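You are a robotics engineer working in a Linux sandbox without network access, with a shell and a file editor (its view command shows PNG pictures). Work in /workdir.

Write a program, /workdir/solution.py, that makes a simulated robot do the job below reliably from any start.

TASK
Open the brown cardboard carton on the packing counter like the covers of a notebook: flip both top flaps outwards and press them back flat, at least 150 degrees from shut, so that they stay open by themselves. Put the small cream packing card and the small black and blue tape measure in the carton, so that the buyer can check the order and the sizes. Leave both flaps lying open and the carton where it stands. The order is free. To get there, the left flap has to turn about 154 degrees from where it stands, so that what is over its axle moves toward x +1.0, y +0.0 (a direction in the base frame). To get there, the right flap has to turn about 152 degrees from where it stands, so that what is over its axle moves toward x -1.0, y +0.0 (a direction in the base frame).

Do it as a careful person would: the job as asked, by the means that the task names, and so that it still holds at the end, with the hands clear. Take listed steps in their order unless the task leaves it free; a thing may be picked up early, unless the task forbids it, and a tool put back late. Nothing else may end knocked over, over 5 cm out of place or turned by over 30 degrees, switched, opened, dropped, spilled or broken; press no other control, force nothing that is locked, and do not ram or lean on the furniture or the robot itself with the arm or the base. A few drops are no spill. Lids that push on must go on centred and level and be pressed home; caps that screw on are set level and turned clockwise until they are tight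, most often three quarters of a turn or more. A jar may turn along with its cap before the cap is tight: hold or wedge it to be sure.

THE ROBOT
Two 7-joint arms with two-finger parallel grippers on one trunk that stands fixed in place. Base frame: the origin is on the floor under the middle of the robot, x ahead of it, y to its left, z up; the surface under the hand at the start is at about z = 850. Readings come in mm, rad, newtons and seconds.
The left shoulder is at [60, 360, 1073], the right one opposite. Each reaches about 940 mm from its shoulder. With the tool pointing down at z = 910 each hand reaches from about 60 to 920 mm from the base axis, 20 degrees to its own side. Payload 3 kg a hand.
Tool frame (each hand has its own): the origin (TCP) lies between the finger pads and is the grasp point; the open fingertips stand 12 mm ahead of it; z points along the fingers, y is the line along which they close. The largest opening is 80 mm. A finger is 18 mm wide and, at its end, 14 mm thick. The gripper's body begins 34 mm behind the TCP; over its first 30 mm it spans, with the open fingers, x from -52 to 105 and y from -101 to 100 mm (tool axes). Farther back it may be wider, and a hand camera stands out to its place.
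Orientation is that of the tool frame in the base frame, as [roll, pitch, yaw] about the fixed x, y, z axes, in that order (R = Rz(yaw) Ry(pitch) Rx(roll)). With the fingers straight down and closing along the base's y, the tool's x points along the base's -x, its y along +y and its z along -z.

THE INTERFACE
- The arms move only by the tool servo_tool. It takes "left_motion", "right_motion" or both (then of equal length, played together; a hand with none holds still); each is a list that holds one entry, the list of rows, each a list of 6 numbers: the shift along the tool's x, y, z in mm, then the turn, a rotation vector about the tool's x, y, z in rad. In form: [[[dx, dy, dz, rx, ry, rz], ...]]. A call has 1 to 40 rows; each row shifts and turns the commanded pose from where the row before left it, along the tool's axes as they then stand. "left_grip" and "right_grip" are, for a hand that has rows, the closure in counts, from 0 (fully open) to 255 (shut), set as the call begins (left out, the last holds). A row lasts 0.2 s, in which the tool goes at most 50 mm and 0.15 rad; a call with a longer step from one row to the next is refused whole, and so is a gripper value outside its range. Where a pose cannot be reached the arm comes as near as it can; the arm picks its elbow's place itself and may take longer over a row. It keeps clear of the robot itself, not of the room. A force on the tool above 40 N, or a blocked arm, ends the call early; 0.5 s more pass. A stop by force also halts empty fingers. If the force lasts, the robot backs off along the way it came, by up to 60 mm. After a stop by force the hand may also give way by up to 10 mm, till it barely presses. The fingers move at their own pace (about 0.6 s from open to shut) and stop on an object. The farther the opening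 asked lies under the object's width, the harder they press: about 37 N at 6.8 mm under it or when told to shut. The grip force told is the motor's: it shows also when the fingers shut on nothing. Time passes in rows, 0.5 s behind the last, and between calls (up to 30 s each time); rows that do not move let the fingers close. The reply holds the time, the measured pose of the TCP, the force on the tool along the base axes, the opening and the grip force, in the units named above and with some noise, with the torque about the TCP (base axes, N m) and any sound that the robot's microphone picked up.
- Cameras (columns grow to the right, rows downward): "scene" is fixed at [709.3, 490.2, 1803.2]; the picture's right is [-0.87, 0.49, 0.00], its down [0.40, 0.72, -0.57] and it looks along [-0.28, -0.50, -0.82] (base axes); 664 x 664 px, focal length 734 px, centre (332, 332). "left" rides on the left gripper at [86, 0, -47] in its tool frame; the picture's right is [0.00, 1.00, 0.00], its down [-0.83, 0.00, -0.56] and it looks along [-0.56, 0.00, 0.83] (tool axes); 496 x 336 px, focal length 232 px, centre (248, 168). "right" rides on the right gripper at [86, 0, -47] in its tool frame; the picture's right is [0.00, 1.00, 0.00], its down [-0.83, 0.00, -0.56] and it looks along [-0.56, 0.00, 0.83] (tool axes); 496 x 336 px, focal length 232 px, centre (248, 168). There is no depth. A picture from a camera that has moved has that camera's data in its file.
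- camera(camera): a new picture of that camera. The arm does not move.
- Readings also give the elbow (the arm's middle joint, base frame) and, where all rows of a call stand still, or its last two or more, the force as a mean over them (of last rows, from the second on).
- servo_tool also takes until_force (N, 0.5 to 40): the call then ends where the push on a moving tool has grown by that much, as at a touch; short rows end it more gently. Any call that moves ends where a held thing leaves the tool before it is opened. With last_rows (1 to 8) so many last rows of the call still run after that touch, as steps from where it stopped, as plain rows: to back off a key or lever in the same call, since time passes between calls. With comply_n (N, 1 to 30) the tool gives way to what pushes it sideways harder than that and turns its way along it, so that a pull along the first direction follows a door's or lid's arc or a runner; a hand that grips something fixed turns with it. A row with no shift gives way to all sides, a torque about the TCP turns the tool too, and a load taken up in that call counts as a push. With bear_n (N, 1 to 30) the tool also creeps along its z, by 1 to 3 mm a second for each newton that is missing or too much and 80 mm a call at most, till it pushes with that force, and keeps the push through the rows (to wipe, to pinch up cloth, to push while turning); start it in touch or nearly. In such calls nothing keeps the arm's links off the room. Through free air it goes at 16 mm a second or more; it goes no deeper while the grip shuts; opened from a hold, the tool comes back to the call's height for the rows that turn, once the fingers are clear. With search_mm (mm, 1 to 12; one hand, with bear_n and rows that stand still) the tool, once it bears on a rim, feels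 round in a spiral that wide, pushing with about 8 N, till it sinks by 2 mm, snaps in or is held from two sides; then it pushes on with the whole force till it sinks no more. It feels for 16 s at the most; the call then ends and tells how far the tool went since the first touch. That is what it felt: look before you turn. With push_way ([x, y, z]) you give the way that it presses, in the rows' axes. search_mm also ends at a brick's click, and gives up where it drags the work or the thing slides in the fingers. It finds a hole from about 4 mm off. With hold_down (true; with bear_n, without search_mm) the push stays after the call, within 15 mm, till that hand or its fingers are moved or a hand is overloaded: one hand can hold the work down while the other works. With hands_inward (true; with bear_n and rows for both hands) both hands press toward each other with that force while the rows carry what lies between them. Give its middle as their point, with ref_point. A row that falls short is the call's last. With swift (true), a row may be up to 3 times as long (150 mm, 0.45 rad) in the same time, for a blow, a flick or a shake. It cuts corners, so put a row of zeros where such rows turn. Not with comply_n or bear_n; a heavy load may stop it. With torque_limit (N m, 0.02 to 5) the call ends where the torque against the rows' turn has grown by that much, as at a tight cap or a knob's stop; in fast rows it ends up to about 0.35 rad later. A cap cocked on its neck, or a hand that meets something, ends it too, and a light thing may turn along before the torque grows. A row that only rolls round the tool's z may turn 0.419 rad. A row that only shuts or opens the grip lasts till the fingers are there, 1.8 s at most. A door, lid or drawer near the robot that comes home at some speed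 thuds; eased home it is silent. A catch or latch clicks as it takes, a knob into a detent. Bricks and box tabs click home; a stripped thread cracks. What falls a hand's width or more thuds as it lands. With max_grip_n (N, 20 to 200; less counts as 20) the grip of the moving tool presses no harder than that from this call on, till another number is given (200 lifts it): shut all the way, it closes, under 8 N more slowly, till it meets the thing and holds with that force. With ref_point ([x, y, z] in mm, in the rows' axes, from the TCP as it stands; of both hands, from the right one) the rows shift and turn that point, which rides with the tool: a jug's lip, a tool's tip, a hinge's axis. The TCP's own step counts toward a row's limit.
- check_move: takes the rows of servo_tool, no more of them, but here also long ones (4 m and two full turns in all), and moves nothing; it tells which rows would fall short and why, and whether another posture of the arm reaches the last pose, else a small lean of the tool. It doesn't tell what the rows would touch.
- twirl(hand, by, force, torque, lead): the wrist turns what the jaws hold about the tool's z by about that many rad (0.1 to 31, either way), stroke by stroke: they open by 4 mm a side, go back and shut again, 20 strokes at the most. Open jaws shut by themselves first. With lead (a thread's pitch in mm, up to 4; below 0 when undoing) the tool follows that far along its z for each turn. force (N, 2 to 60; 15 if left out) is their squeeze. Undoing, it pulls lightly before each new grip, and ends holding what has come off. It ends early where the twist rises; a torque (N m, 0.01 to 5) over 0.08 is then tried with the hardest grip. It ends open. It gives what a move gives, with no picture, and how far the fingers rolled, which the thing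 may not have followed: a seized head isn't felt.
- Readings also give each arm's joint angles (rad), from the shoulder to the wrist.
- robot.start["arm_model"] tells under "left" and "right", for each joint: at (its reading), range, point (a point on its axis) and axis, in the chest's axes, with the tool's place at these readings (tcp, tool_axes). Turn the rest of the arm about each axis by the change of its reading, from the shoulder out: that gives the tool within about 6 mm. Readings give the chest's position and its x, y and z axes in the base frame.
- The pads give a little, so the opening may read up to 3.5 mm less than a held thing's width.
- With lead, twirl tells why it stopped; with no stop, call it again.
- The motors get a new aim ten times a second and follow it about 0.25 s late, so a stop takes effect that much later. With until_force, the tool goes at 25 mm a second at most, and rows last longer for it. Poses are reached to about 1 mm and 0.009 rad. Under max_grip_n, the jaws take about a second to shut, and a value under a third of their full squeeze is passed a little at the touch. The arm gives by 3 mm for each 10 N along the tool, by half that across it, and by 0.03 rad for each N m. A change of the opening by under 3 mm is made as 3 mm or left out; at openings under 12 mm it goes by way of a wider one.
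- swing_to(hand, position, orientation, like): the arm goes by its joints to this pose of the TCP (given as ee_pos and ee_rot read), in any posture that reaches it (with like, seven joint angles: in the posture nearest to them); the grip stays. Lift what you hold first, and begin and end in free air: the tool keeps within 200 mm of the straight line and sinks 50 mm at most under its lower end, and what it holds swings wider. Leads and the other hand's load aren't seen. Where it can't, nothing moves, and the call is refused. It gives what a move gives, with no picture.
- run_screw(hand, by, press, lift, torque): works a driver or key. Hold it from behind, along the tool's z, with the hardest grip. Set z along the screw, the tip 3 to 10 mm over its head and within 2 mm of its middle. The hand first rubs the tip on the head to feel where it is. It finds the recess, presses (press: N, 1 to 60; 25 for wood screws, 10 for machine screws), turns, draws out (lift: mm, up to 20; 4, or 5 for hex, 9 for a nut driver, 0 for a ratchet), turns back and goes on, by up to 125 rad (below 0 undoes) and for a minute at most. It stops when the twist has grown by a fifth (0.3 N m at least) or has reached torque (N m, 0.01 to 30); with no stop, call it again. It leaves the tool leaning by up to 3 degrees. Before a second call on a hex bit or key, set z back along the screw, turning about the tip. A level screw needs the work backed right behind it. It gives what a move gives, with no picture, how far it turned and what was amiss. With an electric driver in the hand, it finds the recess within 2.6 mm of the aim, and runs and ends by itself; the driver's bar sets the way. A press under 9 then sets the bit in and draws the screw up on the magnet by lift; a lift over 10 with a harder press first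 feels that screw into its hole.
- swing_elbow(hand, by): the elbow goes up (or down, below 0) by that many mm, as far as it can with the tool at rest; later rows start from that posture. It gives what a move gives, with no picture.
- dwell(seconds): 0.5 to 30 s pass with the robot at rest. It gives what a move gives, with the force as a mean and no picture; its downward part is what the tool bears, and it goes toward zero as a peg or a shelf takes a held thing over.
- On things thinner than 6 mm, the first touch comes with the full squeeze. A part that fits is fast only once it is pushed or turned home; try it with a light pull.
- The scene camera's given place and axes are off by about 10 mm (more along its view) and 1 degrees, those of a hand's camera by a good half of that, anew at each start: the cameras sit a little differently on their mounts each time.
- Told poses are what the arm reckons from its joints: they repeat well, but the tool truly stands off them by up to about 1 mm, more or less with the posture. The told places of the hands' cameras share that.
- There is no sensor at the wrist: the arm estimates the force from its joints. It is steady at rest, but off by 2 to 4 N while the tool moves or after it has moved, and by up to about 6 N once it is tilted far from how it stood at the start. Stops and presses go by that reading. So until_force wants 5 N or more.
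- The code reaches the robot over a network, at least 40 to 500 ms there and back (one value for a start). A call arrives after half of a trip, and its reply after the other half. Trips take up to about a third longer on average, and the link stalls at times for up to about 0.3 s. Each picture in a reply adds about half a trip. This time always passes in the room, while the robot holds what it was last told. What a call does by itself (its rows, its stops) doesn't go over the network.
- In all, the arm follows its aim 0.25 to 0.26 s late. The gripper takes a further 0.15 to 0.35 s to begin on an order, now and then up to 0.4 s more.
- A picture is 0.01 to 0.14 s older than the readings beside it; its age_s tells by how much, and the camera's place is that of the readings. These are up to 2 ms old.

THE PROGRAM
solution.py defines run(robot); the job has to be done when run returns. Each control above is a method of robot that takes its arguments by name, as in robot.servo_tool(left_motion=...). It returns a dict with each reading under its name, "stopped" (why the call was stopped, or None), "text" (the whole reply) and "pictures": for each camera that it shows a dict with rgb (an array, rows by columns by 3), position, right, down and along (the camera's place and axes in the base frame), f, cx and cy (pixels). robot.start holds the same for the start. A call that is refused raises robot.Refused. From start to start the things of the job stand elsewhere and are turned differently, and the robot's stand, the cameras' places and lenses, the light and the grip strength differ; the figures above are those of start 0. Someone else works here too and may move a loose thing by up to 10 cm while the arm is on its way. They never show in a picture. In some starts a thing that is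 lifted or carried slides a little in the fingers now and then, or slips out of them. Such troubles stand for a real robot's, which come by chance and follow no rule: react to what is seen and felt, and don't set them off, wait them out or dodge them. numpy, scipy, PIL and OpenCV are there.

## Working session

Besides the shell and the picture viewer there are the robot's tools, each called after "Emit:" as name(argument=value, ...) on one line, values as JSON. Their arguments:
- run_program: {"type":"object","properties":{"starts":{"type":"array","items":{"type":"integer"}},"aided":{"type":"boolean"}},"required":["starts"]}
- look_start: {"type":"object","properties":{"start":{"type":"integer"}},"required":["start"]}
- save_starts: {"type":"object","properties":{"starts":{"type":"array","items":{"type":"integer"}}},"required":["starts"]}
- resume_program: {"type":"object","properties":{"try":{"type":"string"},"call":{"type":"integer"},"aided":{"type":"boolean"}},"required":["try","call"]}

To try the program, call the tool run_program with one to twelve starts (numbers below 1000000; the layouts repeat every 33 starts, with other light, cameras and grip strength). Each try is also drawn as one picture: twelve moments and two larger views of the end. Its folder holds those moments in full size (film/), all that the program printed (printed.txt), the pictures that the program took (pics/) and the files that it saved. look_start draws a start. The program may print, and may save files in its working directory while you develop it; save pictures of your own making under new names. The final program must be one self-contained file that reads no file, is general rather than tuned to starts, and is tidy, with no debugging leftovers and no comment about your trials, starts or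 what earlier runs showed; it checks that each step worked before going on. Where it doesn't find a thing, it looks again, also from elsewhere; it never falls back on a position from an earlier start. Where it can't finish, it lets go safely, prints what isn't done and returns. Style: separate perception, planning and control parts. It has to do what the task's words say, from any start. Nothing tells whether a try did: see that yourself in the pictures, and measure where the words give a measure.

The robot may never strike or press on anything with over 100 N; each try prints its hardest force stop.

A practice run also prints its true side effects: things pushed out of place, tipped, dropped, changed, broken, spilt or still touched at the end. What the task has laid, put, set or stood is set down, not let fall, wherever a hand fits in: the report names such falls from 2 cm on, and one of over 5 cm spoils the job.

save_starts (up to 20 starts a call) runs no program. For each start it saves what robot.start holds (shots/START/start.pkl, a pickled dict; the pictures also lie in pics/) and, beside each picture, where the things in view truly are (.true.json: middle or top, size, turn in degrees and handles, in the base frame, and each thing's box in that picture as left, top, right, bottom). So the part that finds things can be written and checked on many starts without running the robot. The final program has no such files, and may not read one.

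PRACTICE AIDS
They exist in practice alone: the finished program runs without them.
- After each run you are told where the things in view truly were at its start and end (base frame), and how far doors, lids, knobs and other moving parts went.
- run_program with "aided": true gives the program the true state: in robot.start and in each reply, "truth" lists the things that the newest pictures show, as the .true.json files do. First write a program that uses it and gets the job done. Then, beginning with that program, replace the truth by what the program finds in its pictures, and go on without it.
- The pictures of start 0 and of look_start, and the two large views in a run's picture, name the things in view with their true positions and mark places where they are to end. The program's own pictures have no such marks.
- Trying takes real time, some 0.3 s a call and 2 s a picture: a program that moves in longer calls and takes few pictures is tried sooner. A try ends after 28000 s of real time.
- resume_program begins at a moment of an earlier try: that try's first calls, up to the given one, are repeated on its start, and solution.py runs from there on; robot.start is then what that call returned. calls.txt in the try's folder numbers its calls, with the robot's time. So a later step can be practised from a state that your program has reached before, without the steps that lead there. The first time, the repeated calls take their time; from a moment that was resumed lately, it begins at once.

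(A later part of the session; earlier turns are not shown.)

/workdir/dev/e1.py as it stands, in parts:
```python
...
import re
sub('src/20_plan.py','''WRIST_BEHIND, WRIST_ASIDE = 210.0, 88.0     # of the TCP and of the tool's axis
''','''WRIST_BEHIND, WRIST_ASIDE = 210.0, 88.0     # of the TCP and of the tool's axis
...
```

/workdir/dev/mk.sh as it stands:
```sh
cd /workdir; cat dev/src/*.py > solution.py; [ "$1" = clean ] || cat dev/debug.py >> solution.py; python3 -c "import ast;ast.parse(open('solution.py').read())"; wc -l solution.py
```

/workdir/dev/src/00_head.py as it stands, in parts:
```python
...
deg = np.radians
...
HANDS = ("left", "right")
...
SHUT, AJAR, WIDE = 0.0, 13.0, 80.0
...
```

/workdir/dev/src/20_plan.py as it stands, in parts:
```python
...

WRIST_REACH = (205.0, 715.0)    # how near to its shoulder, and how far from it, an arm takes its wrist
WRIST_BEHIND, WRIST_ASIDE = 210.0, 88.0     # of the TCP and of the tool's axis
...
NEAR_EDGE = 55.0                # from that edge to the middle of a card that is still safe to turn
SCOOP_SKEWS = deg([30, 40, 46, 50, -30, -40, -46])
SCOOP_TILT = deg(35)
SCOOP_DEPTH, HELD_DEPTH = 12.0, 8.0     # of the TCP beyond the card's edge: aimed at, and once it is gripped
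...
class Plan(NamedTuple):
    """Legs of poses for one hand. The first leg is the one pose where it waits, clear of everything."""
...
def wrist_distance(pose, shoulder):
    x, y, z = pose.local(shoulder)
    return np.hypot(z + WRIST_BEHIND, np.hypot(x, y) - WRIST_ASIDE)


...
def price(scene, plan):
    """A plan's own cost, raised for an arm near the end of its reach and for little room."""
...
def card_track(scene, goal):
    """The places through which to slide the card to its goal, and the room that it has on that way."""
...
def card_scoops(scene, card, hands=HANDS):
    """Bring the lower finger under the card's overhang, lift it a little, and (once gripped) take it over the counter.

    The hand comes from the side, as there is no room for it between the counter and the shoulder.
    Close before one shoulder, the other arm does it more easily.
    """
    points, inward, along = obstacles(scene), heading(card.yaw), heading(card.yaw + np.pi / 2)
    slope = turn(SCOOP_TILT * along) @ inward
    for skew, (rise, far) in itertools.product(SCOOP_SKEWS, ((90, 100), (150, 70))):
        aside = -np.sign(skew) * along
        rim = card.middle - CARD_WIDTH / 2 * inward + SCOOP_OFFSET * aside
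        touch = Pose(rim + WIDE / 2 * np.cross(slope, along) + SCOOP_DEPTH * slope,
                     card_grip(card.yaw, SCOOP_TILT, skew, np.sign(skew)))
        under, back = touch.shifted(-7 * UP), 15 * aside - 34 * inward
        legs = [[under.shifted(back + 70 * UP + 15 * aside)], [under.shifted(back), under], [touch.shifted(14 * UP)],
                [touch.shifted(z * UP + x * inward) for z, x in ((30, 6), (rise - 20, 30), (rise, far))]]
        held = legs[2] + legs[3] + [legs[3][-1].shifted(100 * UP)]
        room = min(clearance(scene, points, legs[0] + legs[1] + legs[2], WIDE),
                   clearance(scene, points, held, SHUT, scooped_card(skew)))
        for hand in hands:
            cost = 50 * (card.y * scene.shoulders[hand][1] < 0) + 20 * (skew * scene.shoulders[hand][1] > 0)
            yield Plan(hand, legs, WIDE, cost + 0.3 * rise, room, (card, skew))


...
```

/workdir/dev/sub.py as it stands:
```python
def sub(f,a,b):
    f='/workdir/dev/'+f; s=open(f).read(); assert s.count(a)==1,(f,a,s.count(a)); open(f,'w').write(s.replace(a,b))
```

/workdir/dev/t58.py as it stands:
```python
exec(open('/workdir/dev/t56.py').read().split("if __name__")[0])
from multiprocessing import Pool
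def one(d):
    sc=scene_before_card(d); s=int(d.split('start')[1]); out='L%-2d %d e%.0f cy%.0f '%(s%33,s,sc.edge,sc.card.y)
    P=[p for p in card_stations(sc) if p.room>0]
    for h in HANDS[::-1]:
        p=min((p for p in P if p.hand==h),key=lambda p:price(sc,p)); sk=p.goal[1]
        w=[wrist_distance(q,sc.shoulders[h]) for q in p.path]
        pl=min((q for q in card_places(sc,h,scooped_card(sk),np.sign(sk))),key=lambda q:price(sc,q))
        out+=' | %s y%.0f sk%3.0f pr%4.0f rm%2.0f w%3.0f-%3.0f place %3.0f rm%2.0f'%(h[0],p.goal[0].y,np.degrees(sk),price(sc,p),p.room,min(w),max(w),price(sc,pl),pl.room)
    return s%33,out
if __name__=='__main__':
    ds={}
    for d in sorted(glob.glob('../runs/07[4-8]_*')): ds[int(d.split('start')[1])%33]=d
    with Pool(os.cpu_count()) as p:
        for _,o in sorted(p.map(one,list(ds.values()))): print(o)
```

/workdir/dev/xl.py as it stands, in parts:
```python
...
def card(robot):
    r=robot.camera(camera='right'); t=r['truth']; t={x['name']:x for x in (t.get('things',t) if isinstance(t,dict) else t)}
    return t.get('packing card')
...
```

```bash
cd /workdir; cat runs/080_start290/probe.txt | cut -c1-220; sh dev/mk.sh
```

```text
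r -212 -30 0 w205 ['ok', "FAIL under d): the arm was blocked (arm near the robot's b"]
r -212 -30 -15 w203 ['ok', 'DONE q4 2.98 [1.0, -0.2, 0.4, 3.0, -0.9, 1.2, 0.9] n14']
r -230 -40 0 w227 ['ok', 'DONE q4 2.92 [0.8, -0.1, 0.5, 2.9, -0.9, 1.3, 0.8] n14']
r -230 -40 -15 w225 ['ok', 'DONE q4 2.93 [0.7, -0.1, 0.6, 2.9, -0.8, 1.3, 0.8] n14']
r -248 -40 0 w209 ['ok', "FAIL under d): the arm was blocked (arm near the robot's b"]
r -248 -40 -15 w207 ['ok', "FAIL under d): the arm was blocked (arm near the robot's b"]
r -266 -46 0 w215 ['ok', 'DONE q4 2.96 [0.7, -0.1, 0.6, 3.0, -0.9, 1.3, 0.8] n14']
r -266 -46 -15 w212 ['ok', "FAIL under d): the arm was blocked (arm near the robot's b"]
r -425 46 0 w186 ['ok', 'DONE q4 3.04 [-1.1, -0.2, -0.1, 3.0, 0.9, 1.3, -0.9] n22']
r -425 46 -15 w184 ['ok', 'DONE q4 3.04 [-1.8, -0.2, 0.6, 3.0, 1.0, 1.4, -0.9] n22']
r -443 46 0 w204 ['ok', 'DONE q4 3.03 [-0.1, -0.4, -1.3, 3.0, 0.6, 1.1, -0.6] n22']
r -443 46 -15 w201 ['ok', 'DONE q4 3.01 [-0.5, -0.2, -0.9, 3.0, 0.7, 1.2, -0.8] n22']
r -461 46 0 w222 ['ok', 'DONE q4 2.95 [-0.2, -0.2, -1.1, 2.9, 0.8, 1.2, -0.8] n22']
r -461 46 -15 w219 ['ok', 'DONE q4 2.97 [-0.1, -0.3, -1.3, 3.0, 0.6, 1.1, -0.7] n22']
l -230 -30 0 w359 ["row 5: robot's body 7.0 m", 'ok', 'FAIL under ']
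l -230 -30 -15 w358 ["row 5: robot's body 16.0 ", 'ok', 'FAIL under ']
l -255 -30 0 w384 ["row 5: robot's body 18.0 ", 'ok', 'DONE q4 2.32 [1.7, 0.4, -0.4, 2.2, -2.0, 0.6, -1.8] n38']
l -255 -30 -15 w382 ["row 5: robot's body 25.0 ", 'ok', 'DONE q4 2.33 [1.5, 0.4, -0.1, 2.2, -1.9, 0.7, -1.8] n38']
l -280 -30 0 w408 ["row 5: robot's body 30.0 ", 'ok', 'DONE q4 2.23 [1.6, 0.5, -0.2, 2.1, -1.9, 0.6, -1.9] n38']
l -280 -30 -15 w407 ["row 5: robot's body 38.0 ", 'ok', 'DONE q4 2.25 [1.2, 0.4, 0.2, 2.1, -2.0, 0.8, -1.9] n38']
l -305 -30 0 w433 ["row 5: robot's body 34.0 ", 'row 7: other arm 15.0 ']
l -305 -30 -15 w432 ["row 5: robot's body 48.0 ", 'row 7: other arm 34.0 ']
l -330 -30 0 w458 ['row 5: other arm 52.0 ', 'row 7: other arm 51.0 ']
l -330 -30 -15 w457 ['row 5: other arm 54.0 ', 'row 7: other arm 67.0 ']
l -305 -40 0 w419 ["row 5: robot's body 75.0 ", 'ok', 'DONE q4 2.13 [2.1, 0.7, -0.8, 2.0, -2.2, 0.3, -1.3] n38']
l -305 -40 -15 w416 ["row 5: robot's body 82.0 ", 'row 7: other arm 7.0 m']
l -330 -40 0 w443 ["row 5: robot's body 84.0 ", 'row 7: other arm 25.0 ']
l -330 -40 -15 w441 ["row 5: robot's body 90.0 ", 'row 7: other arm 42.0 ']
l -230 30 0 w646 ['row 5: other arm 146.0', "row 3: robot's body 13.0 "]
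l -230 30 -15 w645 ['row 5: other arm 170.0', "row 3: robot's body 27.0 "]
2118 solution.py
```

```bash
cd /workdir/dev; python3 - <<'E'
from sub import sub
P='src/20_plan.py'
sub(P,'''            cost = 50 * (card.y * scene.shoulders[hand][1] < 0) + 20 * (skew * scene.shoulders[hand][1] > 0)
            yield Plan(hand, legs, WIDE, cost + 0.3 * rise, room, (card, skew))
''','''            shoulder = scene.shoulders[hand]
            cramp = max(0, SCOOP_REACH - min(wrist_distance(pose, shoulder) for pose in legs[1] + legs[2]))
            cost = 300 * (card.y * shoulder[1] < 0) + (skew < 0) * (20 + 20 * cramp) + 0.3 * rise
            yield Plan(hand, legs, WIDE, cost, room, (card, skew))
''')
sub(P,'''    Close before one shoulder, the other arm does it more easily.
''','')
sub(P,'''SCOOP_SKEWS = deg([30, 40, 46, 50, -30, -40, -46])
''','''SCOOP_SKEWS = deg([30, 40, 43, 46, -30, -40, -43, -46])
SCOOP_REACH = 222.0             # the least for a wrist that is skewed to the right: the forearm nears the arm's foot
''')
sub(P,'WRIST_REACH = (205.0, 715.0)','WRIST_REACH = (200.0, 715.0)')
s=open('t58.py').read()
s=s.replace("for h in HANDS[::-1]:\n        p=min((p for p in P if p.hand==h),key=lambda p:price(sc,p)); sk=p.goal[1]","for sg in (1,-1):\n        h='right'; p=min((p for p in P if p.hand==h and p.goal[1]*sg>0),key=lambda p:price(sc,p)); sk=p.goal[1]")
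s=s.replace("w%3.0f-%3.0f place %3.0f rm%2.0f'","w%3.0f trk%3.0f place %3.0f'").replace("min(w),max(w),price(sc,pl),pl.room","min(w),card_track(sc,p.goal[0])[1],price(sc,pl)")
open('t58.py','w').write(s)
E
OMP_NUM_THREADS=1 python3 t58.py
```

```text
L0  264 e296 cy-320  | r y-410 sk 46 pr 650 rm 5 w187 trk  1 place 211 | r y-248 sk-43 pr 126 rm 8 w232 trk 30 place 170
L1  265 e296 cy-320  | r y-428 sk 46 pr 424 rm 6 w203 trk -4 place 192 | r y-212 sk-40 pr 108 rm13 w254 trk 30 place 185
L2  266 e296 cy-369  | r y-441 sk 46 pr 140 rm 6 w215 trk  8 place 192 | r y-261 sk-40 pr 509 rm 3 w208 trk 30 place 187
L3  267 e346 cy-370  | r y-424 sk 46 pr 106 rm 6 w222 trk 17 place 191 | r y-262 sk-43 pr 120 rm10 w239 trk 30 place 182
L4  268 e295 cy-423  | r y-477 sk 43 pr  75 rm10 w236 trk 17 place 168 | r y-243 sk-40 pr 159 rm 8 w224 trk 30 place 208
L5  269 e346 cy-369  | r y-423 sk 46 pr 107 rm 6 w221 trk 18 place 284 | r y-297 sk-46 pr 343 rm 6 w221 trk 30 place 349
L6  270 e395 cy-370  | r y-424 sk 43 pr  78 rm10 w234 trk 17 place 227 | r y-262 sk-40 pr 108 rm13 w253 trk 30 place 172
L7  271 e346 cy-371  | r y-443 sk 46 pr  98 rm 6 w238 trk 11 place 197 | r y-209 sk-30 pr  90 rm19 w235 trk 30 place 157
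L8  272 e246 cy-371  | r y-443 sk 46 pr 171 rm 6 w203 trk 11 place 196 | r y-263 sk-46 pr 269 rm 6 w218 trk 30 place 172
L9  273 e296 cy-270  | r y-396 sk 46 pr1335 rm 3 w175 trk -9 place 190 | r y-234 sk-43 pr 104 rm10 w245 trk 30 place 190
L10 274 e394 cy-421  | r y-457 sk 40 pr  56 rm13 w251 trk 30 place 182 | r y-331 sk-46 pr 172 rm 6 w216 trk 30 place 208
L11 275 e345 cy-370  | r y-424 sk 46 pr 107 rm 6 w221 trk 17 place 197 | r y-280 sk-46 pr 188 rm 6 w235 trk 30 place 172
L12 276 e445 cy-469  | r y-469 sk 30 pr  27 rm23 w252 trk 30 place 178 | r y-379 sk-46 pr 207 rm 6 w216 trk 30 place 171
L13 277 e296 cy-370  | r y-424 sk 46 pr 156 rm 6 w199 trk 17 place 188 | r y-262 sk-46 pr 866 rm 4 w231 trk 30 place 214
L14 278 e395 cy-371  | r y-425 sk 43 pr  77 rm10 w235 trk 17 place 226 | r y-317 sk-46 pr 134 rm 6 w228 trk 30 place 216
L15 312 e246 cy-470  | r y-506 sk 40 pr  56 rm13 w243 trk 30 place 177 | r y-668 sk-46 pr4099 rm 0 w124 trk-13 place 193
L16 280 e346 cy-269  | r y-359 sk 46 pr1170 rm 2 w166 trk  1 place 192 | r y-251 sk-40 pr 115 rm 7 w236 trk 30 place 189
L17 281 e394 cy-420  | r y-474 sk 30 pr  55 rm23 w228 trk 15 place 193 | r y-312 sk-43 pr 148 rm10 w220 trk 30 place 161
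L18 282 e346 cy-420  | r y-474 sk 40 pr  59 rm13 w241 trk 17 place 179 | r y-294 sk-46 pr 156 rm 6 w223 trk 30 place 198
L19 283 e443 cy-321  | r y-375 sk 46 pr  84 rm 6 w237 trk 17 place 229 | r y-267 sk-30 pr  60 rm22 w239 trk 30 place 181
L20 284 e295 cy-370  | r y-442 sk 46 pr 142 rm 6 w215 trk  7 place 189 | r y-262 sk-46 pr 142 rm 6 w231 trk 30 place 209
L21 285 e296 cy-321  | r y-429 sk 46 pr 501 rm 6 w204 trk -4 place 205 | r y-267 sk-46 pr 331 rm 6 w226 trk 30 place 213
L22 286 e348 cy-360  | r y-432 sk 46 pr 110 rm 6 w230 trk 11 place 199 | r y-198 sk-30 pr  79 rm23 w246 trk 30 place 155
L23 353 e495 cy-421  | r y-421 sk 30 pr  27 rm23 w253 trk 30 place 177 | r y-385 sk-40 pr  82 rm13 w236 trk 30 place 161
L24 288 e345 cy-321  | r y-411 sk 46 pr 186 rm 6 w211 trk  7 place 193 | r y-249 sk-40 pr 105 rm13 w237 trk 30 place 184
L25 289 e495 cy-420  | r y-420 sk 30 pr  27 rm23 w253 trk 30 place 327 | r y-420 sk-40 pr  99 rm11 w223 trk 30 place 334
L26 290 e245 cy-320  | r y-446 sk 46 pr 716 rm 1 w207 trk -6 place 193 | r y-248 sk-43 pr 147 rm 7 w222 trk 30 place 167
L27 291 e346 cy-418  | r y-472 sk 40 pr  61 rm13 w239 trk 17 place 179 | r y-310 sk-46 pr 412 rm 6 w210 trk 30 place 198
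L28 292 e346 cy-269  | r y-395 sk 46 pr 900 rm 2 w199 trk -8 place 268 | r y-197 sk-30 pr  68 rm23 w245 trk 30 place 248
L29 293 e247 cy-371  | r y-443 sk 46 pr 184 rm 6 w204 trk  6 place 184 | r y-335 sk-43 pr3254 rm 2 w138 trk 30 place 190
L30 294 e395 cy-472  | r y-490 sk 30 pr  31 rm23 w243 trk 30 place 156 | r y-634 sk-30 pr2100 rm 2 w181 trk-15 place 177
L31 295 e296 cy-270  | r y-360 sk 46 pr1653 rm 1 w145 trk  3 place 197 | r y-252 sk-46 pr  92 rm 6 w240 trk 30 place 172
L32 296 e246 cy-369  | r y-441 sk 46 pr 180 rm 6 w203 trk  8 place 192 | r y-261 sk-43 pr 545 rm 1 w208 trk 30 place 169
```

```bash
cd /workdir; sh dev/mk.sh; cat >> solution.py <<'E'
SCOOP_REACH=0.0
SCOOP_SKEWS=deg([30,40,46,-40])
E
```

```text
2120 solution.py
```

Emit:
run_program(starts=[290], aided=true)

```text
start 290: the program ran to its end; ended at 263 s after 133 calls; force stops 0; side effects: none; picture: runs/081_start290/film.png
truly, at the start (base frame, mm): left flap middle [532.0, 100.0, 952.0], turned to 10.8 degrees (shut 0.0, open 170.0); right flap middle [408.0, 100.0, 954.0], turned to 12.9 degrees (shut 0.0, open 170.0); packing card middle [360.0, -320.0, 850.0], turned -90.0 degrees; unsealed red-marked Brivenn t-shirt carton middle [470.0, 100.0, 895.0], turned -180.0 degrees; tape measure middle [424.0, 371.0, 883.0], turned 163.0 degrees; lid middle [750.0, 200.0, 1060.0], turned -90.0 degrees; rubber stamp middle [530.0, -230.0, 889.0], turned -90.0 degrees; iron plug middle [835.0, 540.0, 1050.0], turned -90.0 degrees; bagged t-shirt middle [468.0, 98.0, 917.0]; pen pot middle [760.0, 460.0, 899.0], turned -90.0 degrees; water bottle middle [750.0, 200.0, 956.0], turned -90.0 degrees; tumbler middle [750.0, 320.0, 896.0], turned -90.0 degrees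; bagged t-shirt middle [469.0, 101.0, 892.0]; ink pad middle [710.0, -220.0, 858.0], turned -90.0 degrees; bagged t-shirt middle [470.0, 103.0, 867.0]; handkerchief middle [429.0, 682.0, 863.0], its own corners [[604.0, 498.0, 865.0], [608.0, 835.0, 862.0], [273.0, 852.0, 864.0], [269.0, 515.0, 863.0]], 100% lying open
truly, at the end (base frame, mm): left flap middle [644.0, 100.0, 954.0], turned to 166.9 degrees (shut 0.0, open 170.0); right flap middle [294.0, 100.0, 953.0], turned to 168.0 degrees (shut 0.0, open 170.0); packing card middle [465.0, -54.0, 892.0], turned 1.0 degrees; unsealed red-marked Brivenn t-shirt carton middle [469.0, 100.0, 895.0], turned -180.0 degrees; tape measure middle [466.0, 263.0, 887.0], turned -180.0 degrees; rubber stamp middle [530.0, -230.0, 889.0], turned -90.0 degrees
truly, parts that move: left flap turns from 0 (shut) to 170 (open) degrees: 10.8 at the start, 2.7 to 166.9 on the way, 166.9 at the end; right flap turns from 0 (shut) to 170 (open) degrees: 12.9 at the start, 12.9 to 168 on the way, 168 at the end; cash box key turns from 0 (shut) to 90 (open) degrees: 0 at the start, 0 to 0 on the way, 0 at the end; cash box lid turns from 0 (shut) to 105 (open) degrees: -0 at the start, -0 to -0 on the way, -0 at the end; top packing counter drawer slides from 0 (shut) to 488 (open) mm: 0 at the start, 0 to 0 on the way, 0 at the end
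put the card in: stopped in row 3 (right hand): the arm was blocked (arm near the robot's body); the commanded pose is now the measured one
Done.
```

```bash
cd /workdir; sh dev/mk.sh; awk '/^put_card/{f=1} f' runs/081_start290/log.txt | cut -c1-170 | grep -v "find_bottle\|find_carton" | grep -B4 -A9 "blocked" | head -50
```

```text
2120 solution.py
    plan right [ 216.1 -194.3  939.4] z [0.63, -0.64, -0.44] cost 65 room 10 open 80 0.7s
      #93 190.5 r 21 [ 216.7 -193.6  939.1] F [-0.8, -0.9, 0.2] w 79.4 q [ 0.8 -0.4  0.7  2.9 -0.6  1.3  0.6] ez 1391.1 
    [26] find_card 1 [ 254.8 -248.9  850.5] 1  err [-0.2  1.1  0.5 -0.4] 0.0s
      #95 196.1 r 14 [ 250.4 -224.4  869.5] F [-2.7, -0.2, -2.0] w 79.4 q [ 0.6 -0.1  0.7  3.  -1.   1.2  0.9] ez 1392.0 
      #96 197.3 r 5 [ 250.4 -224.1  871.8] F [-1.3, -0.1, -1.9] w 79.4 q [ 0.6 -0.1  0.7  3.  -1.   1.2  0.9] ez 1393.1 stopped in row 3 (right hand): the arm was blocked
      #97 201.1 r 15 [ 215.9 -195.   939.6] F [-1.0, 0.0, 0.2] w 79.4 q [ 0.8 -0.4  0.7  2.9 -0.6  1.3  0.6] ez 1390.1 
  SETBACK stopped in row 3 (right hand): the arm was blocked (arm near the robot's body); the commanded pose is now the measured one
      #98 203.3 r 7 [ 202.8 -182.1 1008.4] F [-0.6, -1.1, -1.3] w 79.4 q [ 0.9 -0.6  0.7  2.9 -0.5  1.5  0.4] ez 1371.9 
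      #100 207.1 r 14 [ 383.5 -196.6 1294.6] F [-0.1, 1.4, 0.1] w 79.4 q [ 0.8 -0.6 -0.3  2.  -0.1  1.7 -0.4] ez 1380.9 
      #101 209.3 r 3 [ 383.3 -196.5 1294.7] F [-0.2, 1.7, 0.2] w 0.0 q [ 0.8 -0.6 -0.3  2.  -0.1  1.7 -0.4] ez 1380.9 
take_stock
    [28] find_card 2 [ 253.3 -250.7  850.5] -1  err [-1.7 -0.7  0.5 -2.2] 0.1s
put_card
    plan right [ 213.  -194.7  939.4] z [0.63, -0.64, -0.44] cost 5 room 13 open 80 4.5s
    plan right [ 215.3 -193.8  939.4] z [0.61, -0.66, -0.44] cost 65 room 9 open 80 0.8s
      #106 217.8 r 14 [ 214.7 -193.8  939.9] F [-0.9, -0.4, -0.4] w 79.8 q [ 0.8 -0.4  0.7  2.9 -0.6  1.3  0.6] ez 1391.0 
```

```bash
cd /workdir; ls; ls dev dev/src; wc -l dev/src/*; cat dev/mk.sh; cat dev/scan.py
```

```text
dev
pics
runs
shots
solution.py
start0
dev:
a.png
b.png
debug.py
e1.py
e10.py
e11.py
e2.py
e3.py
e4.py
e5.py
e6.py
e7.py
e8.py
e9.py
fk.py
k1.py
kin.py
lib.py
ls.py
m0.png
m12.png
m24.png
m36.png
mk.sh
mx.sh
old
rp.py
scan.py
src
sub.py
summ.py
t1.py
t10.py
t11.py
t12.py
t13.py
t14.py
t15.py
t2.py
t20.py
t21.py
t22.py
t23.py
t24.py
t25.py
t26.py
t27.py
t28.py
t29.py
t3.py
t30.py
t31.py
t32.py
t33.py
t34.py
t35.py
t36.py
t37.py
t38.py
t39.py
t4.py
t40.py
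t41.py
t42.py
t43.py
t44.py
t45.py
t46.py
t47.py
t48.py
t49.py
t5.py
t50.py
t51.py
t52.py
t53.py
t54.py
t55.py
t56.py
t57.py
t58.py
t6.py
t7.py
t8.py
t9.py
toy
vis.py
x0.py
x1.py
x2.py
xl.py

dev/src:
00_head.py
10_view.py
11_things.py
12_room.py
20_plan.py
30_control.py
40_job.py
  335 dev/src/00_head.py
  156 dev/src/10_view.py
  373 dev/src/11_things.py
   97 dev/src/12_room.py
  575 dev/src/20_plan.py
  122 dev/src/30_control.py
  369 dev/src/40_job.py
 2027 total
cd /workdir; cat dev/src/*.py > solution.py; [ "$1" = clean ] || cat dev/debug.py >> solution.py; python3 -c "import ast;ast.parse(open('solution.py').read())"; wc -l solution.py
import sys,re,glob,numpy as np
for d in sorted(sum((glob.glob(f'/workdir/runs/{p}*') for p in sys.argv[1:]),[])):
    try: L=open(d+'/log.txt').read().split('\n')
    except OSError: continue
    step='';out=[];cur=None
    for l in L:
        if l and not l.startswith(' '):
            w=l.split(); step={'open_flap':'F','put_tape':'T','put_card':'C','wipe_card':'W','shift_bottle':'B'}.get(w[0])
            if step: cur=dict(n=step+(w[1] if step=='F' else ''),h='',chk=0,q1=0,q3=0,t=0,sb='',sw=0,room=99,cost=0); out.append(cur)
        if cur is None: continue
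        m=re.match(r'\s+plan (\w).*cost (-?\d+) room (-?\d+)',l)
        if m: cur['h']=m[1]; cur['room']=min(cur['room'],int(m[3])); cur['cost']=max(cur['cost'],int(m[2]))
        if l.strip().startswith('check'): cur['chk']+=1
        if 'SETBACK' in l: cur['sb']='!'+l.split('SETBACK')[1].strip()[:28]
        m=re.match(r'\s+#\d+\s+[\d.]+ ([lr]) (\d+) .* q \[(.*?)\] ez',l)
        if m:
            q=np.array(m[3].split(),float); cur['q1']=max(cur['q1'],abs(q[0])); cur['t']=max(cur['t'],abs(q[6]+.785)); cur['sw']+=m[2]=='0'
    s=int(d.split('start')[1])
    print(d.split('/')[-1],'L%d'%(s%33),' | '.join(f"{c['n']}{c['h']} c{c['cost']} r{c['room']}"+(f" chk{c['chk']}" if c['chk'] else '')+(f" q1={c['q1']}" if c['q1']>1.9 else '')+(f" tw={c['t']:.1f}" if c['t']>2.5 else '')+(f" sw{c['sw']}" if c['sw'] else '')+c['sb'] for c in out))
```

```bash
cd /workdir; cat dev/src/40_job.py
```

```text
# ======================================================================================
# The job
# ======================================================================================

TRIES = 4           # of a step, before the other steps get their turn; it gets as many again after them
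STOW = "stow the tape measure in an end of the carton"
SEARCHES = 12       # rounds of pictures, in all, for things that have got out of sight


class Job:
    def __init__(self, robot):
        self.arms, self.scene, self.tries = Arms(robot), None, Counter()
        self.doubted = []           # places where a look from close by has missed a thing
        self.chosen, self.failed = [], []   # plans: the newest of this step, and those that ended in a setback
        self.tape_set_down = False

    def do(self):
        self.survey()
        while steps := [step for step in self.steps_left() if self.tries[step[0]] < 2 * TRIES]:
            name, action = min(steps, key=lambda step: self.tries[step[0]] // TRIES)
            self.tries[name] += 1
            self.chosen = []
            try:
                action()
            except Setback as setback:
                print(f"{name}: {setback}")
                self.failed += self.chosen
            self.stand_back()
            self.take_stock()
            if "carton" in self.scene.unseen:
                raise Setback("the carton is not in sight")

    def steps_left(self):
        """What is still to do, in the order to do it: names and actions."""
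        scene, carton = self.scene, self.scene.carton
        tape_out = not (scene.stowed("tape") or scene.packed("tape") and self.tape_set_down)
        sides = [side for side in (1, -1) if carton.angle(side) < FLAP_OPEN]
        first = [side for side in sides if carton.angle(side) > deg(30)]
        if sides and not first:
            first = list(flaps_before_tape(scene, sides)) if tape_out and scene.known("tape") else sides[:1]
        steps = [(f"open the {'far' if side > 0 else 'near'} flap", partial(self.open_flap, side))
                 for side in first + [side for side in sides if side not in first]]
        if tape_out:
            steps.insert(len(first), ("put the tape measure in", self.put_tape))
        elif scene.tape.level == SHIRTS and scene.tape.upright and not sides and self.tries[STOW] < 3:
            steps.append((STOW, partial(self.put_tape, to_stow=True)))
        if bottle_hinders(scene):
            steps.insert(0, ("stand the bottle aside", self.shift_bottle))
        if not scene.packed("card"):
            on_flap = scene.known("card") and scene.card.level == SHIRTS
            steps.append(("wipe the card in", self.wipe_card) if on_flap else ("put the card in", self.put_card))
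        return steps

    # ---- Looking

    def views_from(self, stations):
        views = []
        for goals in stations:
            with suppress(Setback):
                self.arms.move_both(goals)
            views += [self.arms.look(hand) for hand in goals]
        return views

    def survey(self):
        views = [self.arms.view(hand, self.arms.state) for hand in HANDS] + self.views_from([first_poses()])
        for number in range(3):
            patches = brown_patches(views)
            middle = np.mean([self.arms.pose(hand).position for hand in HANDS], axis=0) + 150 * AHEAD
            views = views[:4] + self.views_from(survey_poses(*(patches[0] if patches else middle)[:2], number))
            self.arms.lenses = calibrate(views)
            counter, carton = find_counter(views), find_carton(views)
            if counter and carton:
                scene = self.scene = Scene(*counter, carton, self.arms.shoulders, {"tape", "card", "bottle"})
                self.recognise(views, sorted(scene.unseen))
                self.search()
                scene.unseen.discard("bottle")
                scene.clutter = columns_under(foreign(find_clutter(views, *counter), scene))
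                scene.marks = foreign(find_marks([view.without(carton.hulls()) for view in views], *counter), scene)
                scene.bottle_goal = bottle_goal(scene)
                return
        raise Setback("the carton and the counter were not found")

    def recognise(self, views, names):
        scene = self.scene
        for name in names:
            if not scene.stowed(name) and (thing := FINDERS[name](views, scene, getattr(scene, name))):
                setattr(scene, name, thing)
                scene.unseen.discard(name)

    def search(self):
        """Look from other places, as long as a thing is unseen."""
        scene = self.scene
        for _ in range(3):
            if scene.unseen and self.tries["search"] < SEARCHES:
                self.tries["search"] += 1
                names, number = [name for name in FINDERS if name in scene.unseen], self.tries["search"] % 3
                guesses = [thing.middle for name in names if (thing := getattr(scene, name))]
                stations = [spot_pose(guess, scene.carton.y, number) for guess in guesses]
                self.recognise(self.views_from(stations + survey_poses(scene.carton.x, scene.carton.y, number)), names)

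    def take_stock(self):
        self.scene.unseen.add("carton")
        self.recognise([self.arms.look(hand) for hand in HANDS], FINDERS)
        self.search()

    def see(self, hand, name, tolerance=np.inf):
        """What this hand's camera shows of a thing, which has to be within a tolerance of its known place.

        From close by it may be hidden. So where it is missed, but then seen again from afar, that holds.
        """
        known = getattr(self.scene, name)
        seen = FINDERS[name]([self.arms.look(hand)], self.scene, known)
        if seen and np.linalg.norm(seen.middle - known.middle) < tolerance:
            return seen
        if any(np.linalg.norm(place - known.middle) < SAME_PLACE for place in self.doubted):
            return known
        self.doubted.append(known.middle)
        self.scene.unseen.add(name)
        raise Setback(f"the {name} is not where it was")

    # ---- Getting about

    def choose(self, plans, load=None):
        """The best of these plans that the arm can follow, and the way to its start."""
        arms = self.arms
        for plan in ranked(self.scene, plans, {hand: arms.pose(hand) for hand in HANDS}, self.failed)[:30]:
            opening = plan.opening if load is None else arms.opening(plan.hand)
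            for route in routes(self.scene, arms.pose(plan.hand), plan.start, opening, load):
                if arms.can_follow(plan.hand, route + plan.path[1:]):
                    self.chosen = [plan]
                    return plan, route
        raise Setback("there is no room for the hand, or no arm reaches")

    def approach(self, name, plans):
        """Go to the start of the best plan and look from there, till what is seen leaves the plan as it is."""
        if name in self.scene.unseen:
            raise Setback(f"the {name} is not in sight")
        plan, route = self.choose(plans())
        for _ in range(4):
            hand = plan.hand
            self.arms.move(hand, route, opening=plan.opening)
            setattr(self.scene, name, self.see(hand, name))
            plan, route = self.choose(plan for plan in plans() if plan.hand == hand)
            if self.arms.pose(hand).distance(plan.start) < 25:
                break
        self.arms.move(hand, route, SLOW, plan.opening)
        return plan

    def carry(self, plans, load):
        """Take a load to above the best of these places that the arm does get to; gives that plan."""
        plans = list(plans)
        for _ in range(3):
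            place, route = self.choose(plans, load)
            try:
                self.arms.move(place.hand, route, 30.0)
                return place
            except Lost:
                raise
            except Setback as setback:
                print(f"carry: {setback}")
                plans = [plan for plan in plans if plan.start.distance(place.start) > 60]
        raise Setback("no place in the carton was reached")

    def stand_back(self):
        """Take both hands up and aside, to where they watch the carton."""
        for hand, goal in watch_poses(self.scene.carton.x, self.scene.carton.y).items():
            for _ in range(3):
                try:
                    if self.arms.pose(hand).distance(goal) > 40:
                        self.withdraw(hand, goal)
                    elif self.arms.wound_up(hand):
                        self.arms.swing(hand, goal)
                except Setback as setback:
                    print(f"stand back: {setback}")
            if self.arms.opening(hand) > 5:
                self.arms.grip(hand, SHUT)

    def withdraw(self, hand, goal):
        """Back out from among the things, and go to a pose; by the joints, if the arm can follow no way there."""
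        arms, pose = self.arms, self.arms.pose(hand)
        if pose.position[2] < HINGE + 60:
            clear = pose.shifted(-20 * pose.axes[:, 2])
            arms.feel(hand, [clear, clear.shifted(60 * UP)], SLOW)
        for route in routes(self.scene, arms.pose(hand), goal, arms.opening(hand)):
            if arms.can_follow(hand, route):
                arms.move(hand, route)
                return
        arms.feel(hand, [aloft(arms.pose(hand), arms.shoulders[hand])], FAST)
        if arms.pose(hand).position[2] > HINGE + 80:
            arms.swing(hand, goal)

    @contextmanager
    def gripping(self, pick, load):
        """Shut the fingers; if what follows goes wrong, set their load down where it was taken from."""
        arms, hand, origin = self.arms, pick.hand, self.arms.pose(pick.hand)
        try:
            arms.grip(hand, SHUT)
            yield
        except Lost:
            raise
        except Setback:
            if arms.pose(hand).distance(origin) > 6:
                here, above = arms.pose(hand), origin.shifted(2 * SLIDE * UP)
                ways = routes(self.scene, here, above, arms.opening(hand), load)
                arms.move(hand, next(ways, arch(here, above, HINGE + 150, False)), 30.0)
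                arms.move(hand, [origin.shifted(SLIDE * UP)], SLOW)
                arms.set_down(hand, origin)
            arms.grip(hand, pick.opening)
            raise

    # ---- The steps

    def shift_bottle(self):
        plan = self.approach("bottle", partial(bottle_moves, self.scene))
        arms, hand = self.arms, plan.hand
        _, grasp, over, (down,), away = plan.legs
        arms.move(hand, grasp, SLOW, until_force=GUARD)
        self.see(hand, "bottle", SAME_PLACE)
        self.scene.guess("bottle", plan.goal)
        try:
            arms.grip(hand, SHUT)
            if arms.opening(hand) < CAP_RADIUS:
                raise Lost("the bottle is not in the fingers")
            arms.move(hand, over, 3.0)
            arms.set_down(hand, down)
        finally:
            arms.grip(hand, WIDE)
        arms.move(hand, away, SLOW)
        self.recognise([arms.look(hand)], ["bottle"])

    def open_flap(self, side):
        try:
            plan = self.approach("carton", partial(flap_plans, self.scene, side))
        except Setback:
            self.tape_set_down = False      # if it waits on the shirts, it may be in the way there
            raise
        _, near, dip, hook, swing, flat, away = plan.legs
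        arms, hand = self.arms, plan.hand
        arms.move(hand, near)
        arms.move(hand, dip, GENTLE, until_force=GUARD)
        arms.move(hand, hook, GENTLE)
        arms.move(hand, swing, 18.0)
        arms.move(hand, flat, GENTLE)
        self.scene.guess("carton", self.scene.carton.with_angle(side, FLAP_FLAT))
        arms.move(hand, away)

    def put_tape(self, to_stow=False):
        scene, arms = self.scene, self.arms
        if max(scene.carton.angle(-1), scene.carton.angle(1)) < deg(120):
            raise Setback("the carton is shut")
        pick = self.approach("tape", partial(tape_picks, scene, to_stow))
        hand, grasp = pick.hand, pick.legs[1][0]
        arms.move(hand, [grasp], SLOW, until_force=GUARD)
        self.see(hand, "tape", SAME_PLACE)
        scene.unseen.add("tape")
        places = [*tape_slots(scene, pick, end_costs(scene)), *tape_rests(scene, pick, corner_costs(scene))]
        load = grasp.local(np.concatenate([scene.tape.hull(), scene.tape.hull() - SLIDE * UP]))
        with self.gripping(pick, load):
            self.check_tape(hand)
            arms.move(hand, [grasp.shifted(12 * UP), pick.start], SLOW)
            place = self.carry(places, load)
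            _, lower, (down,), away = place.legs
            scene.guess("tape", place.goal)
            arms.move(hand, lower, GENTLE, until_force=GUARD)
            self.check_tape(hand)
            arms.set_down(hand, down)
            self.check_tape(hand)
        arms.grip(hand, pick.opening)
        self.tape_set_down = True
        arms.move(hand, away, SLOW)
        self.recognise([arms.look(hand)], ["tape"])

    def check_tape(self, hand):
        if self.arms.opening(hand) < TAPE_THICKNESS - 10:
            raise Lost("the tape measure is not in the fingers")

    def put_card(self):
        scene, arms = self.scene, self.arms
        if min(scene.carton.angle(-1), scene.carton.angle(1)) < deg(120):
            raise Setback("the carton is not open")
        pick = self.slide_card()
        hand, (start, under, lift, _) = pick.hand, pick.legs
        try:
            place = self.scoop_card(pick)
        except Setback:
            arms.retrace(hand, start + under + lift)    # a finger that rose under the card would flip it off the edge
            raise
        scene.guess("card", place.goal)
        arms.grip(hand, AJAR)
        arms.move(hand, place.legs[2], SLOW)
        self.recognise([arms.look(hand)], ["card"])

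    def scoop_card(self, pick):
        """Take the card off the counter's edge and lower it into the carton; gives the plan that led there."""
        scene, arms = self.scene, self.arms
        hand, (card, skew) = pick.hand, pick.goal
        _, under, lift, away = pick.legs
        scene.guess("card", card)
        arms.move(hand, under, 8.0, until_force=GUARD)
        arms.move(hand, lift, GENTLE)
        with self.gripping(pick, scooped_card(skew)):
            arms.move(hand, away[:1], SLOW)
            if card_near([arms.look(hand)], scene, card):
                raise Setback("the card still lies on the counter")
            arms.move(hand, away[1:], 25.0)
            for _ in range(3):
                held = self.inspect_card(hand, skew)
                place = self.carry(card_places(scene, hand, held, np.sign(skew)), held)
                if not arms.feel(hand, place.legs[1], SLOW, until_force=GUARD):
                    break
                arms.move(hand, place.legs[0], SLOW)
        return place

    def inspect_card(self, hand, skew):
        """Show the card, which may have slid in the fingers, to the other hand; gives its corners in the tool frame."""
        arms, other, scooped = self.arms, OTHER[hand], scooped_card(skew)
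        self.carry(card_shows(self.scene, hand, skew), scooped)
        view, = self.views_from([{other: watch_pose_on(other, self.scene.carton, arms.pose(hand).position)}])
        held = find_held_card(view, arms.pose(hand))
        return scooped if held is None else held

    def wipe_card(self):
        wipe = self.approach("card", partial(card_wipes, self.scene))
        arms, hand = self.arms, wipe.hand
        _, (touch,), slide, away = wipe.legs
        arms.move(hand, [touch.shifted(15 * UP)], 25.0)
        arms.move(hand, [touch], GENTLE)
        self.scene.guess("card", wipe.goal)
        arms.drag(hand, touch, slide, 6.0)
        arms.move(hand, away, 25.0)

    def slide_card(self):
        """Slide the card till it overhangs the counter's edge; gives the plan to scoop it up, begun."""
        scene, arms = self.scene, self.arms
        if not scene.known("card"):
            raise Setback("the card is not in sight")
        station, _ = self.choose(card_stations(scene))
        hand, goal = station.hand, station.goal[0]
        for _ in range(8):
            card = scene.card
            if -3 < card.x - goal.x < 4 and abs(card.y - goal.y) < 10 and abs(card.yaw) < deg(5):
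                if hand != station.hand:
                    self.stand_back()
                pick, route = self.choose(card_scoops(scene, card, [station.hand]))
                arms.move(pick.hand, route, opening=WIDE)
                self.see(pick.hand, "card", SAME_PLACE)
                return pick
            stroke = self.approach("card", partial(card_strokes, scene, goal))
            hand, (_, (touch,), slide, away) = stroke.hand, stroke.legs
            arms.move(hand, [touch.shifted(15 * UP)], 25.0)
            arms.move(hand, [touch], GENTLE)
            self.see(hand, "card", SAME_PLACE)
            scene.guess("card", stroke.goal)
            arms.drag(hand, touch, slide, 7.0)
            arms.move(hand, [slide[-1].shifted(6 * UP)] + away, 25.0)
            self.recognise([arms.look(hand)], ["card"])
            if not scene.known("card"):
                break
        raise Setback("the card did not come to the edge")


def run(robot):
    job = Job(robot)
    try:
        job.do()
    except Setback as setback:
        print(f"Stopped: {setback}")
    left = [name for name, _ in job.steps_left()] if job.scene else ["all of the job"]
    print("Not done: " + ", ".join(left) if left else "Done.")
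```

```bash
cd /workdir; sh dev/mk.sh; cat dev/debug.py | head -60
```

```text
2120 solution.py


# ---- dev only
import time as _time, os as _os
np.set_printoptions(precision=1, suppress=True, linewidth=200)
_LOG=open('log.txt','w'); _TR={}; _N=Counter()
def _log(*a): print(*a,file=_LOG,flush=True)
class _Robot:
    def __init__(s,r): s.r=r; s.start=r.start; s.Refused=r.Refused; s.note(r.start); s.t=0
    def note(s,rep):
        t=rep.get('truth')
        if t:
            for x in (t.get('things',t) if isinstance(t,dict) else t): _TR[x['name']]=x
    def __getattr__(s,name):
        def call(**k):
            _N['all']+=1; rep=getattr(s.r,name)(**k); s.note(rep); _N[name]+=1
            if name=='check_move':
                if 'fall short' in rep['text']: _log('      check',rep['text'].split('(',1)[-1][:90].replace('\n',' '))
            elif name!='camera':
                hs=[h for h in HANDS if h+'_motion' in k or k.get('hand')==h]
                if len(hs)==1:
                    h=hs[0]; _log('      #%d %5.1f %s'%(_N['all'],rep['time'],h[0]),len(k.get(h+'_motion',[[]])[0]),np.array(rep[h+'_ee_pos']),'F',rep[h+'_ft_force'],'w',rep[h+'_gripper_width'],'q',np.array(rep[h+'_joint angles']),'ez',rep[h+'_elbow'][2],(rep['stopped'] or '')[:110],*[x for x in rep if 'sound' in x and rep[x]])
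            return rep
        return call
def _T(k):
    r=[t for n,t in _TR.items() if k in n]; return r[0] if r else None
import pickle as _pk, dataclasses as _dc
_REC=[]
_view=Arms.view
def _v(self,hand,reply):
    v=_view(self,hand,reply); v.tag=(_N['camera'],hand,self.opening(hand)); v.arms=self; return v
Arms.view=_v
def _plain(x):
    if _dc.is_dataclass(x): return (type(x).__name__,{f.name:_plain(getattr(x,f.name)) for f in _dc.fields(x)})
    return x
def _rec(name,views,a,r):
    _REC.append(dict(fn=name,views=[v.tag+tuple(v.arms.lenses[v.hand]) for v in views],args=[_plain(x) for x in a],res=_plain(r),truth=copy.deepcopy(_TR)))
def _wrap(name):
    f=globals()[name]
    def g(views,*a):
        t0=_time.time(); r=f(views,*a); s=''; _rec(name,views,a,r)
        if r and name=='find_carton':
            s=np.array([r.x,r.y,*np.degrees([r.yaw,r.plus_angle,r.minus_angle])]); t=_T('carton')
            if t: s=f"{s} err {np.array([r.x-t['centre'][0],r.y-t['centre'][1],np.degrees(folded(r.yaw-deg(t['yaw'])))])} true {_T('left flap')['now']} {_T('right flap')['now']}"
        elif r and name=='find_bottle':
            t=_T('water bottle'); s=f"{r.middle[:2]} true {t and (t['centre'],t['tilt'])}"
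        elif r:
            t=_T('packing card' if name=='find_card' else 'tape measure'); s=f"{r.middle} {np.degrees(r.yaw):.0f} {getattr(r,'upright','')}"
            if t: s+=f" err {np.array([*(r.middle-t['centre']),np.degrees(folded(r.yaw-deg(t['yaw']+90*(name=='find_card'))))])}"
        _log('   ','[%d]'%(len(_REC)-1),name,len(views),str(s) or None,'%.1fs'%(_time.time()-t0)); return r
    globals()[name]=g
for _n in ('find_carton','find_card','find_tape','find_bottle'): _wrap(_n)
FINDERS.update(tape=find_tape,card=find_card,carton=find_carton,bottle=find_bottle)
_fh=find_held_card
def find_held_card(view,pose):
    r=_fh(view,pose); held=scooped_card(1); k=_T('packing card')
    _REC.append(dict(fn='find_held_card',views=[view.tag+tuple(view.arms.lenses[view.hand])],args=[tuple(pose),held],res=r,truth=copy.deepcopy(_TR)))
    f=lambda h:(pose.placed(h).mean(0),np.round(pose.placed(h)[:,2].min(),1))
    _log('    [%d] held'%(len(_REC)-1),'seen',*(f(r) if r is not None else [None]),'true',k and (k['centre'],k['foot_top_z'][0])); return r
_choose=Job.choose
```

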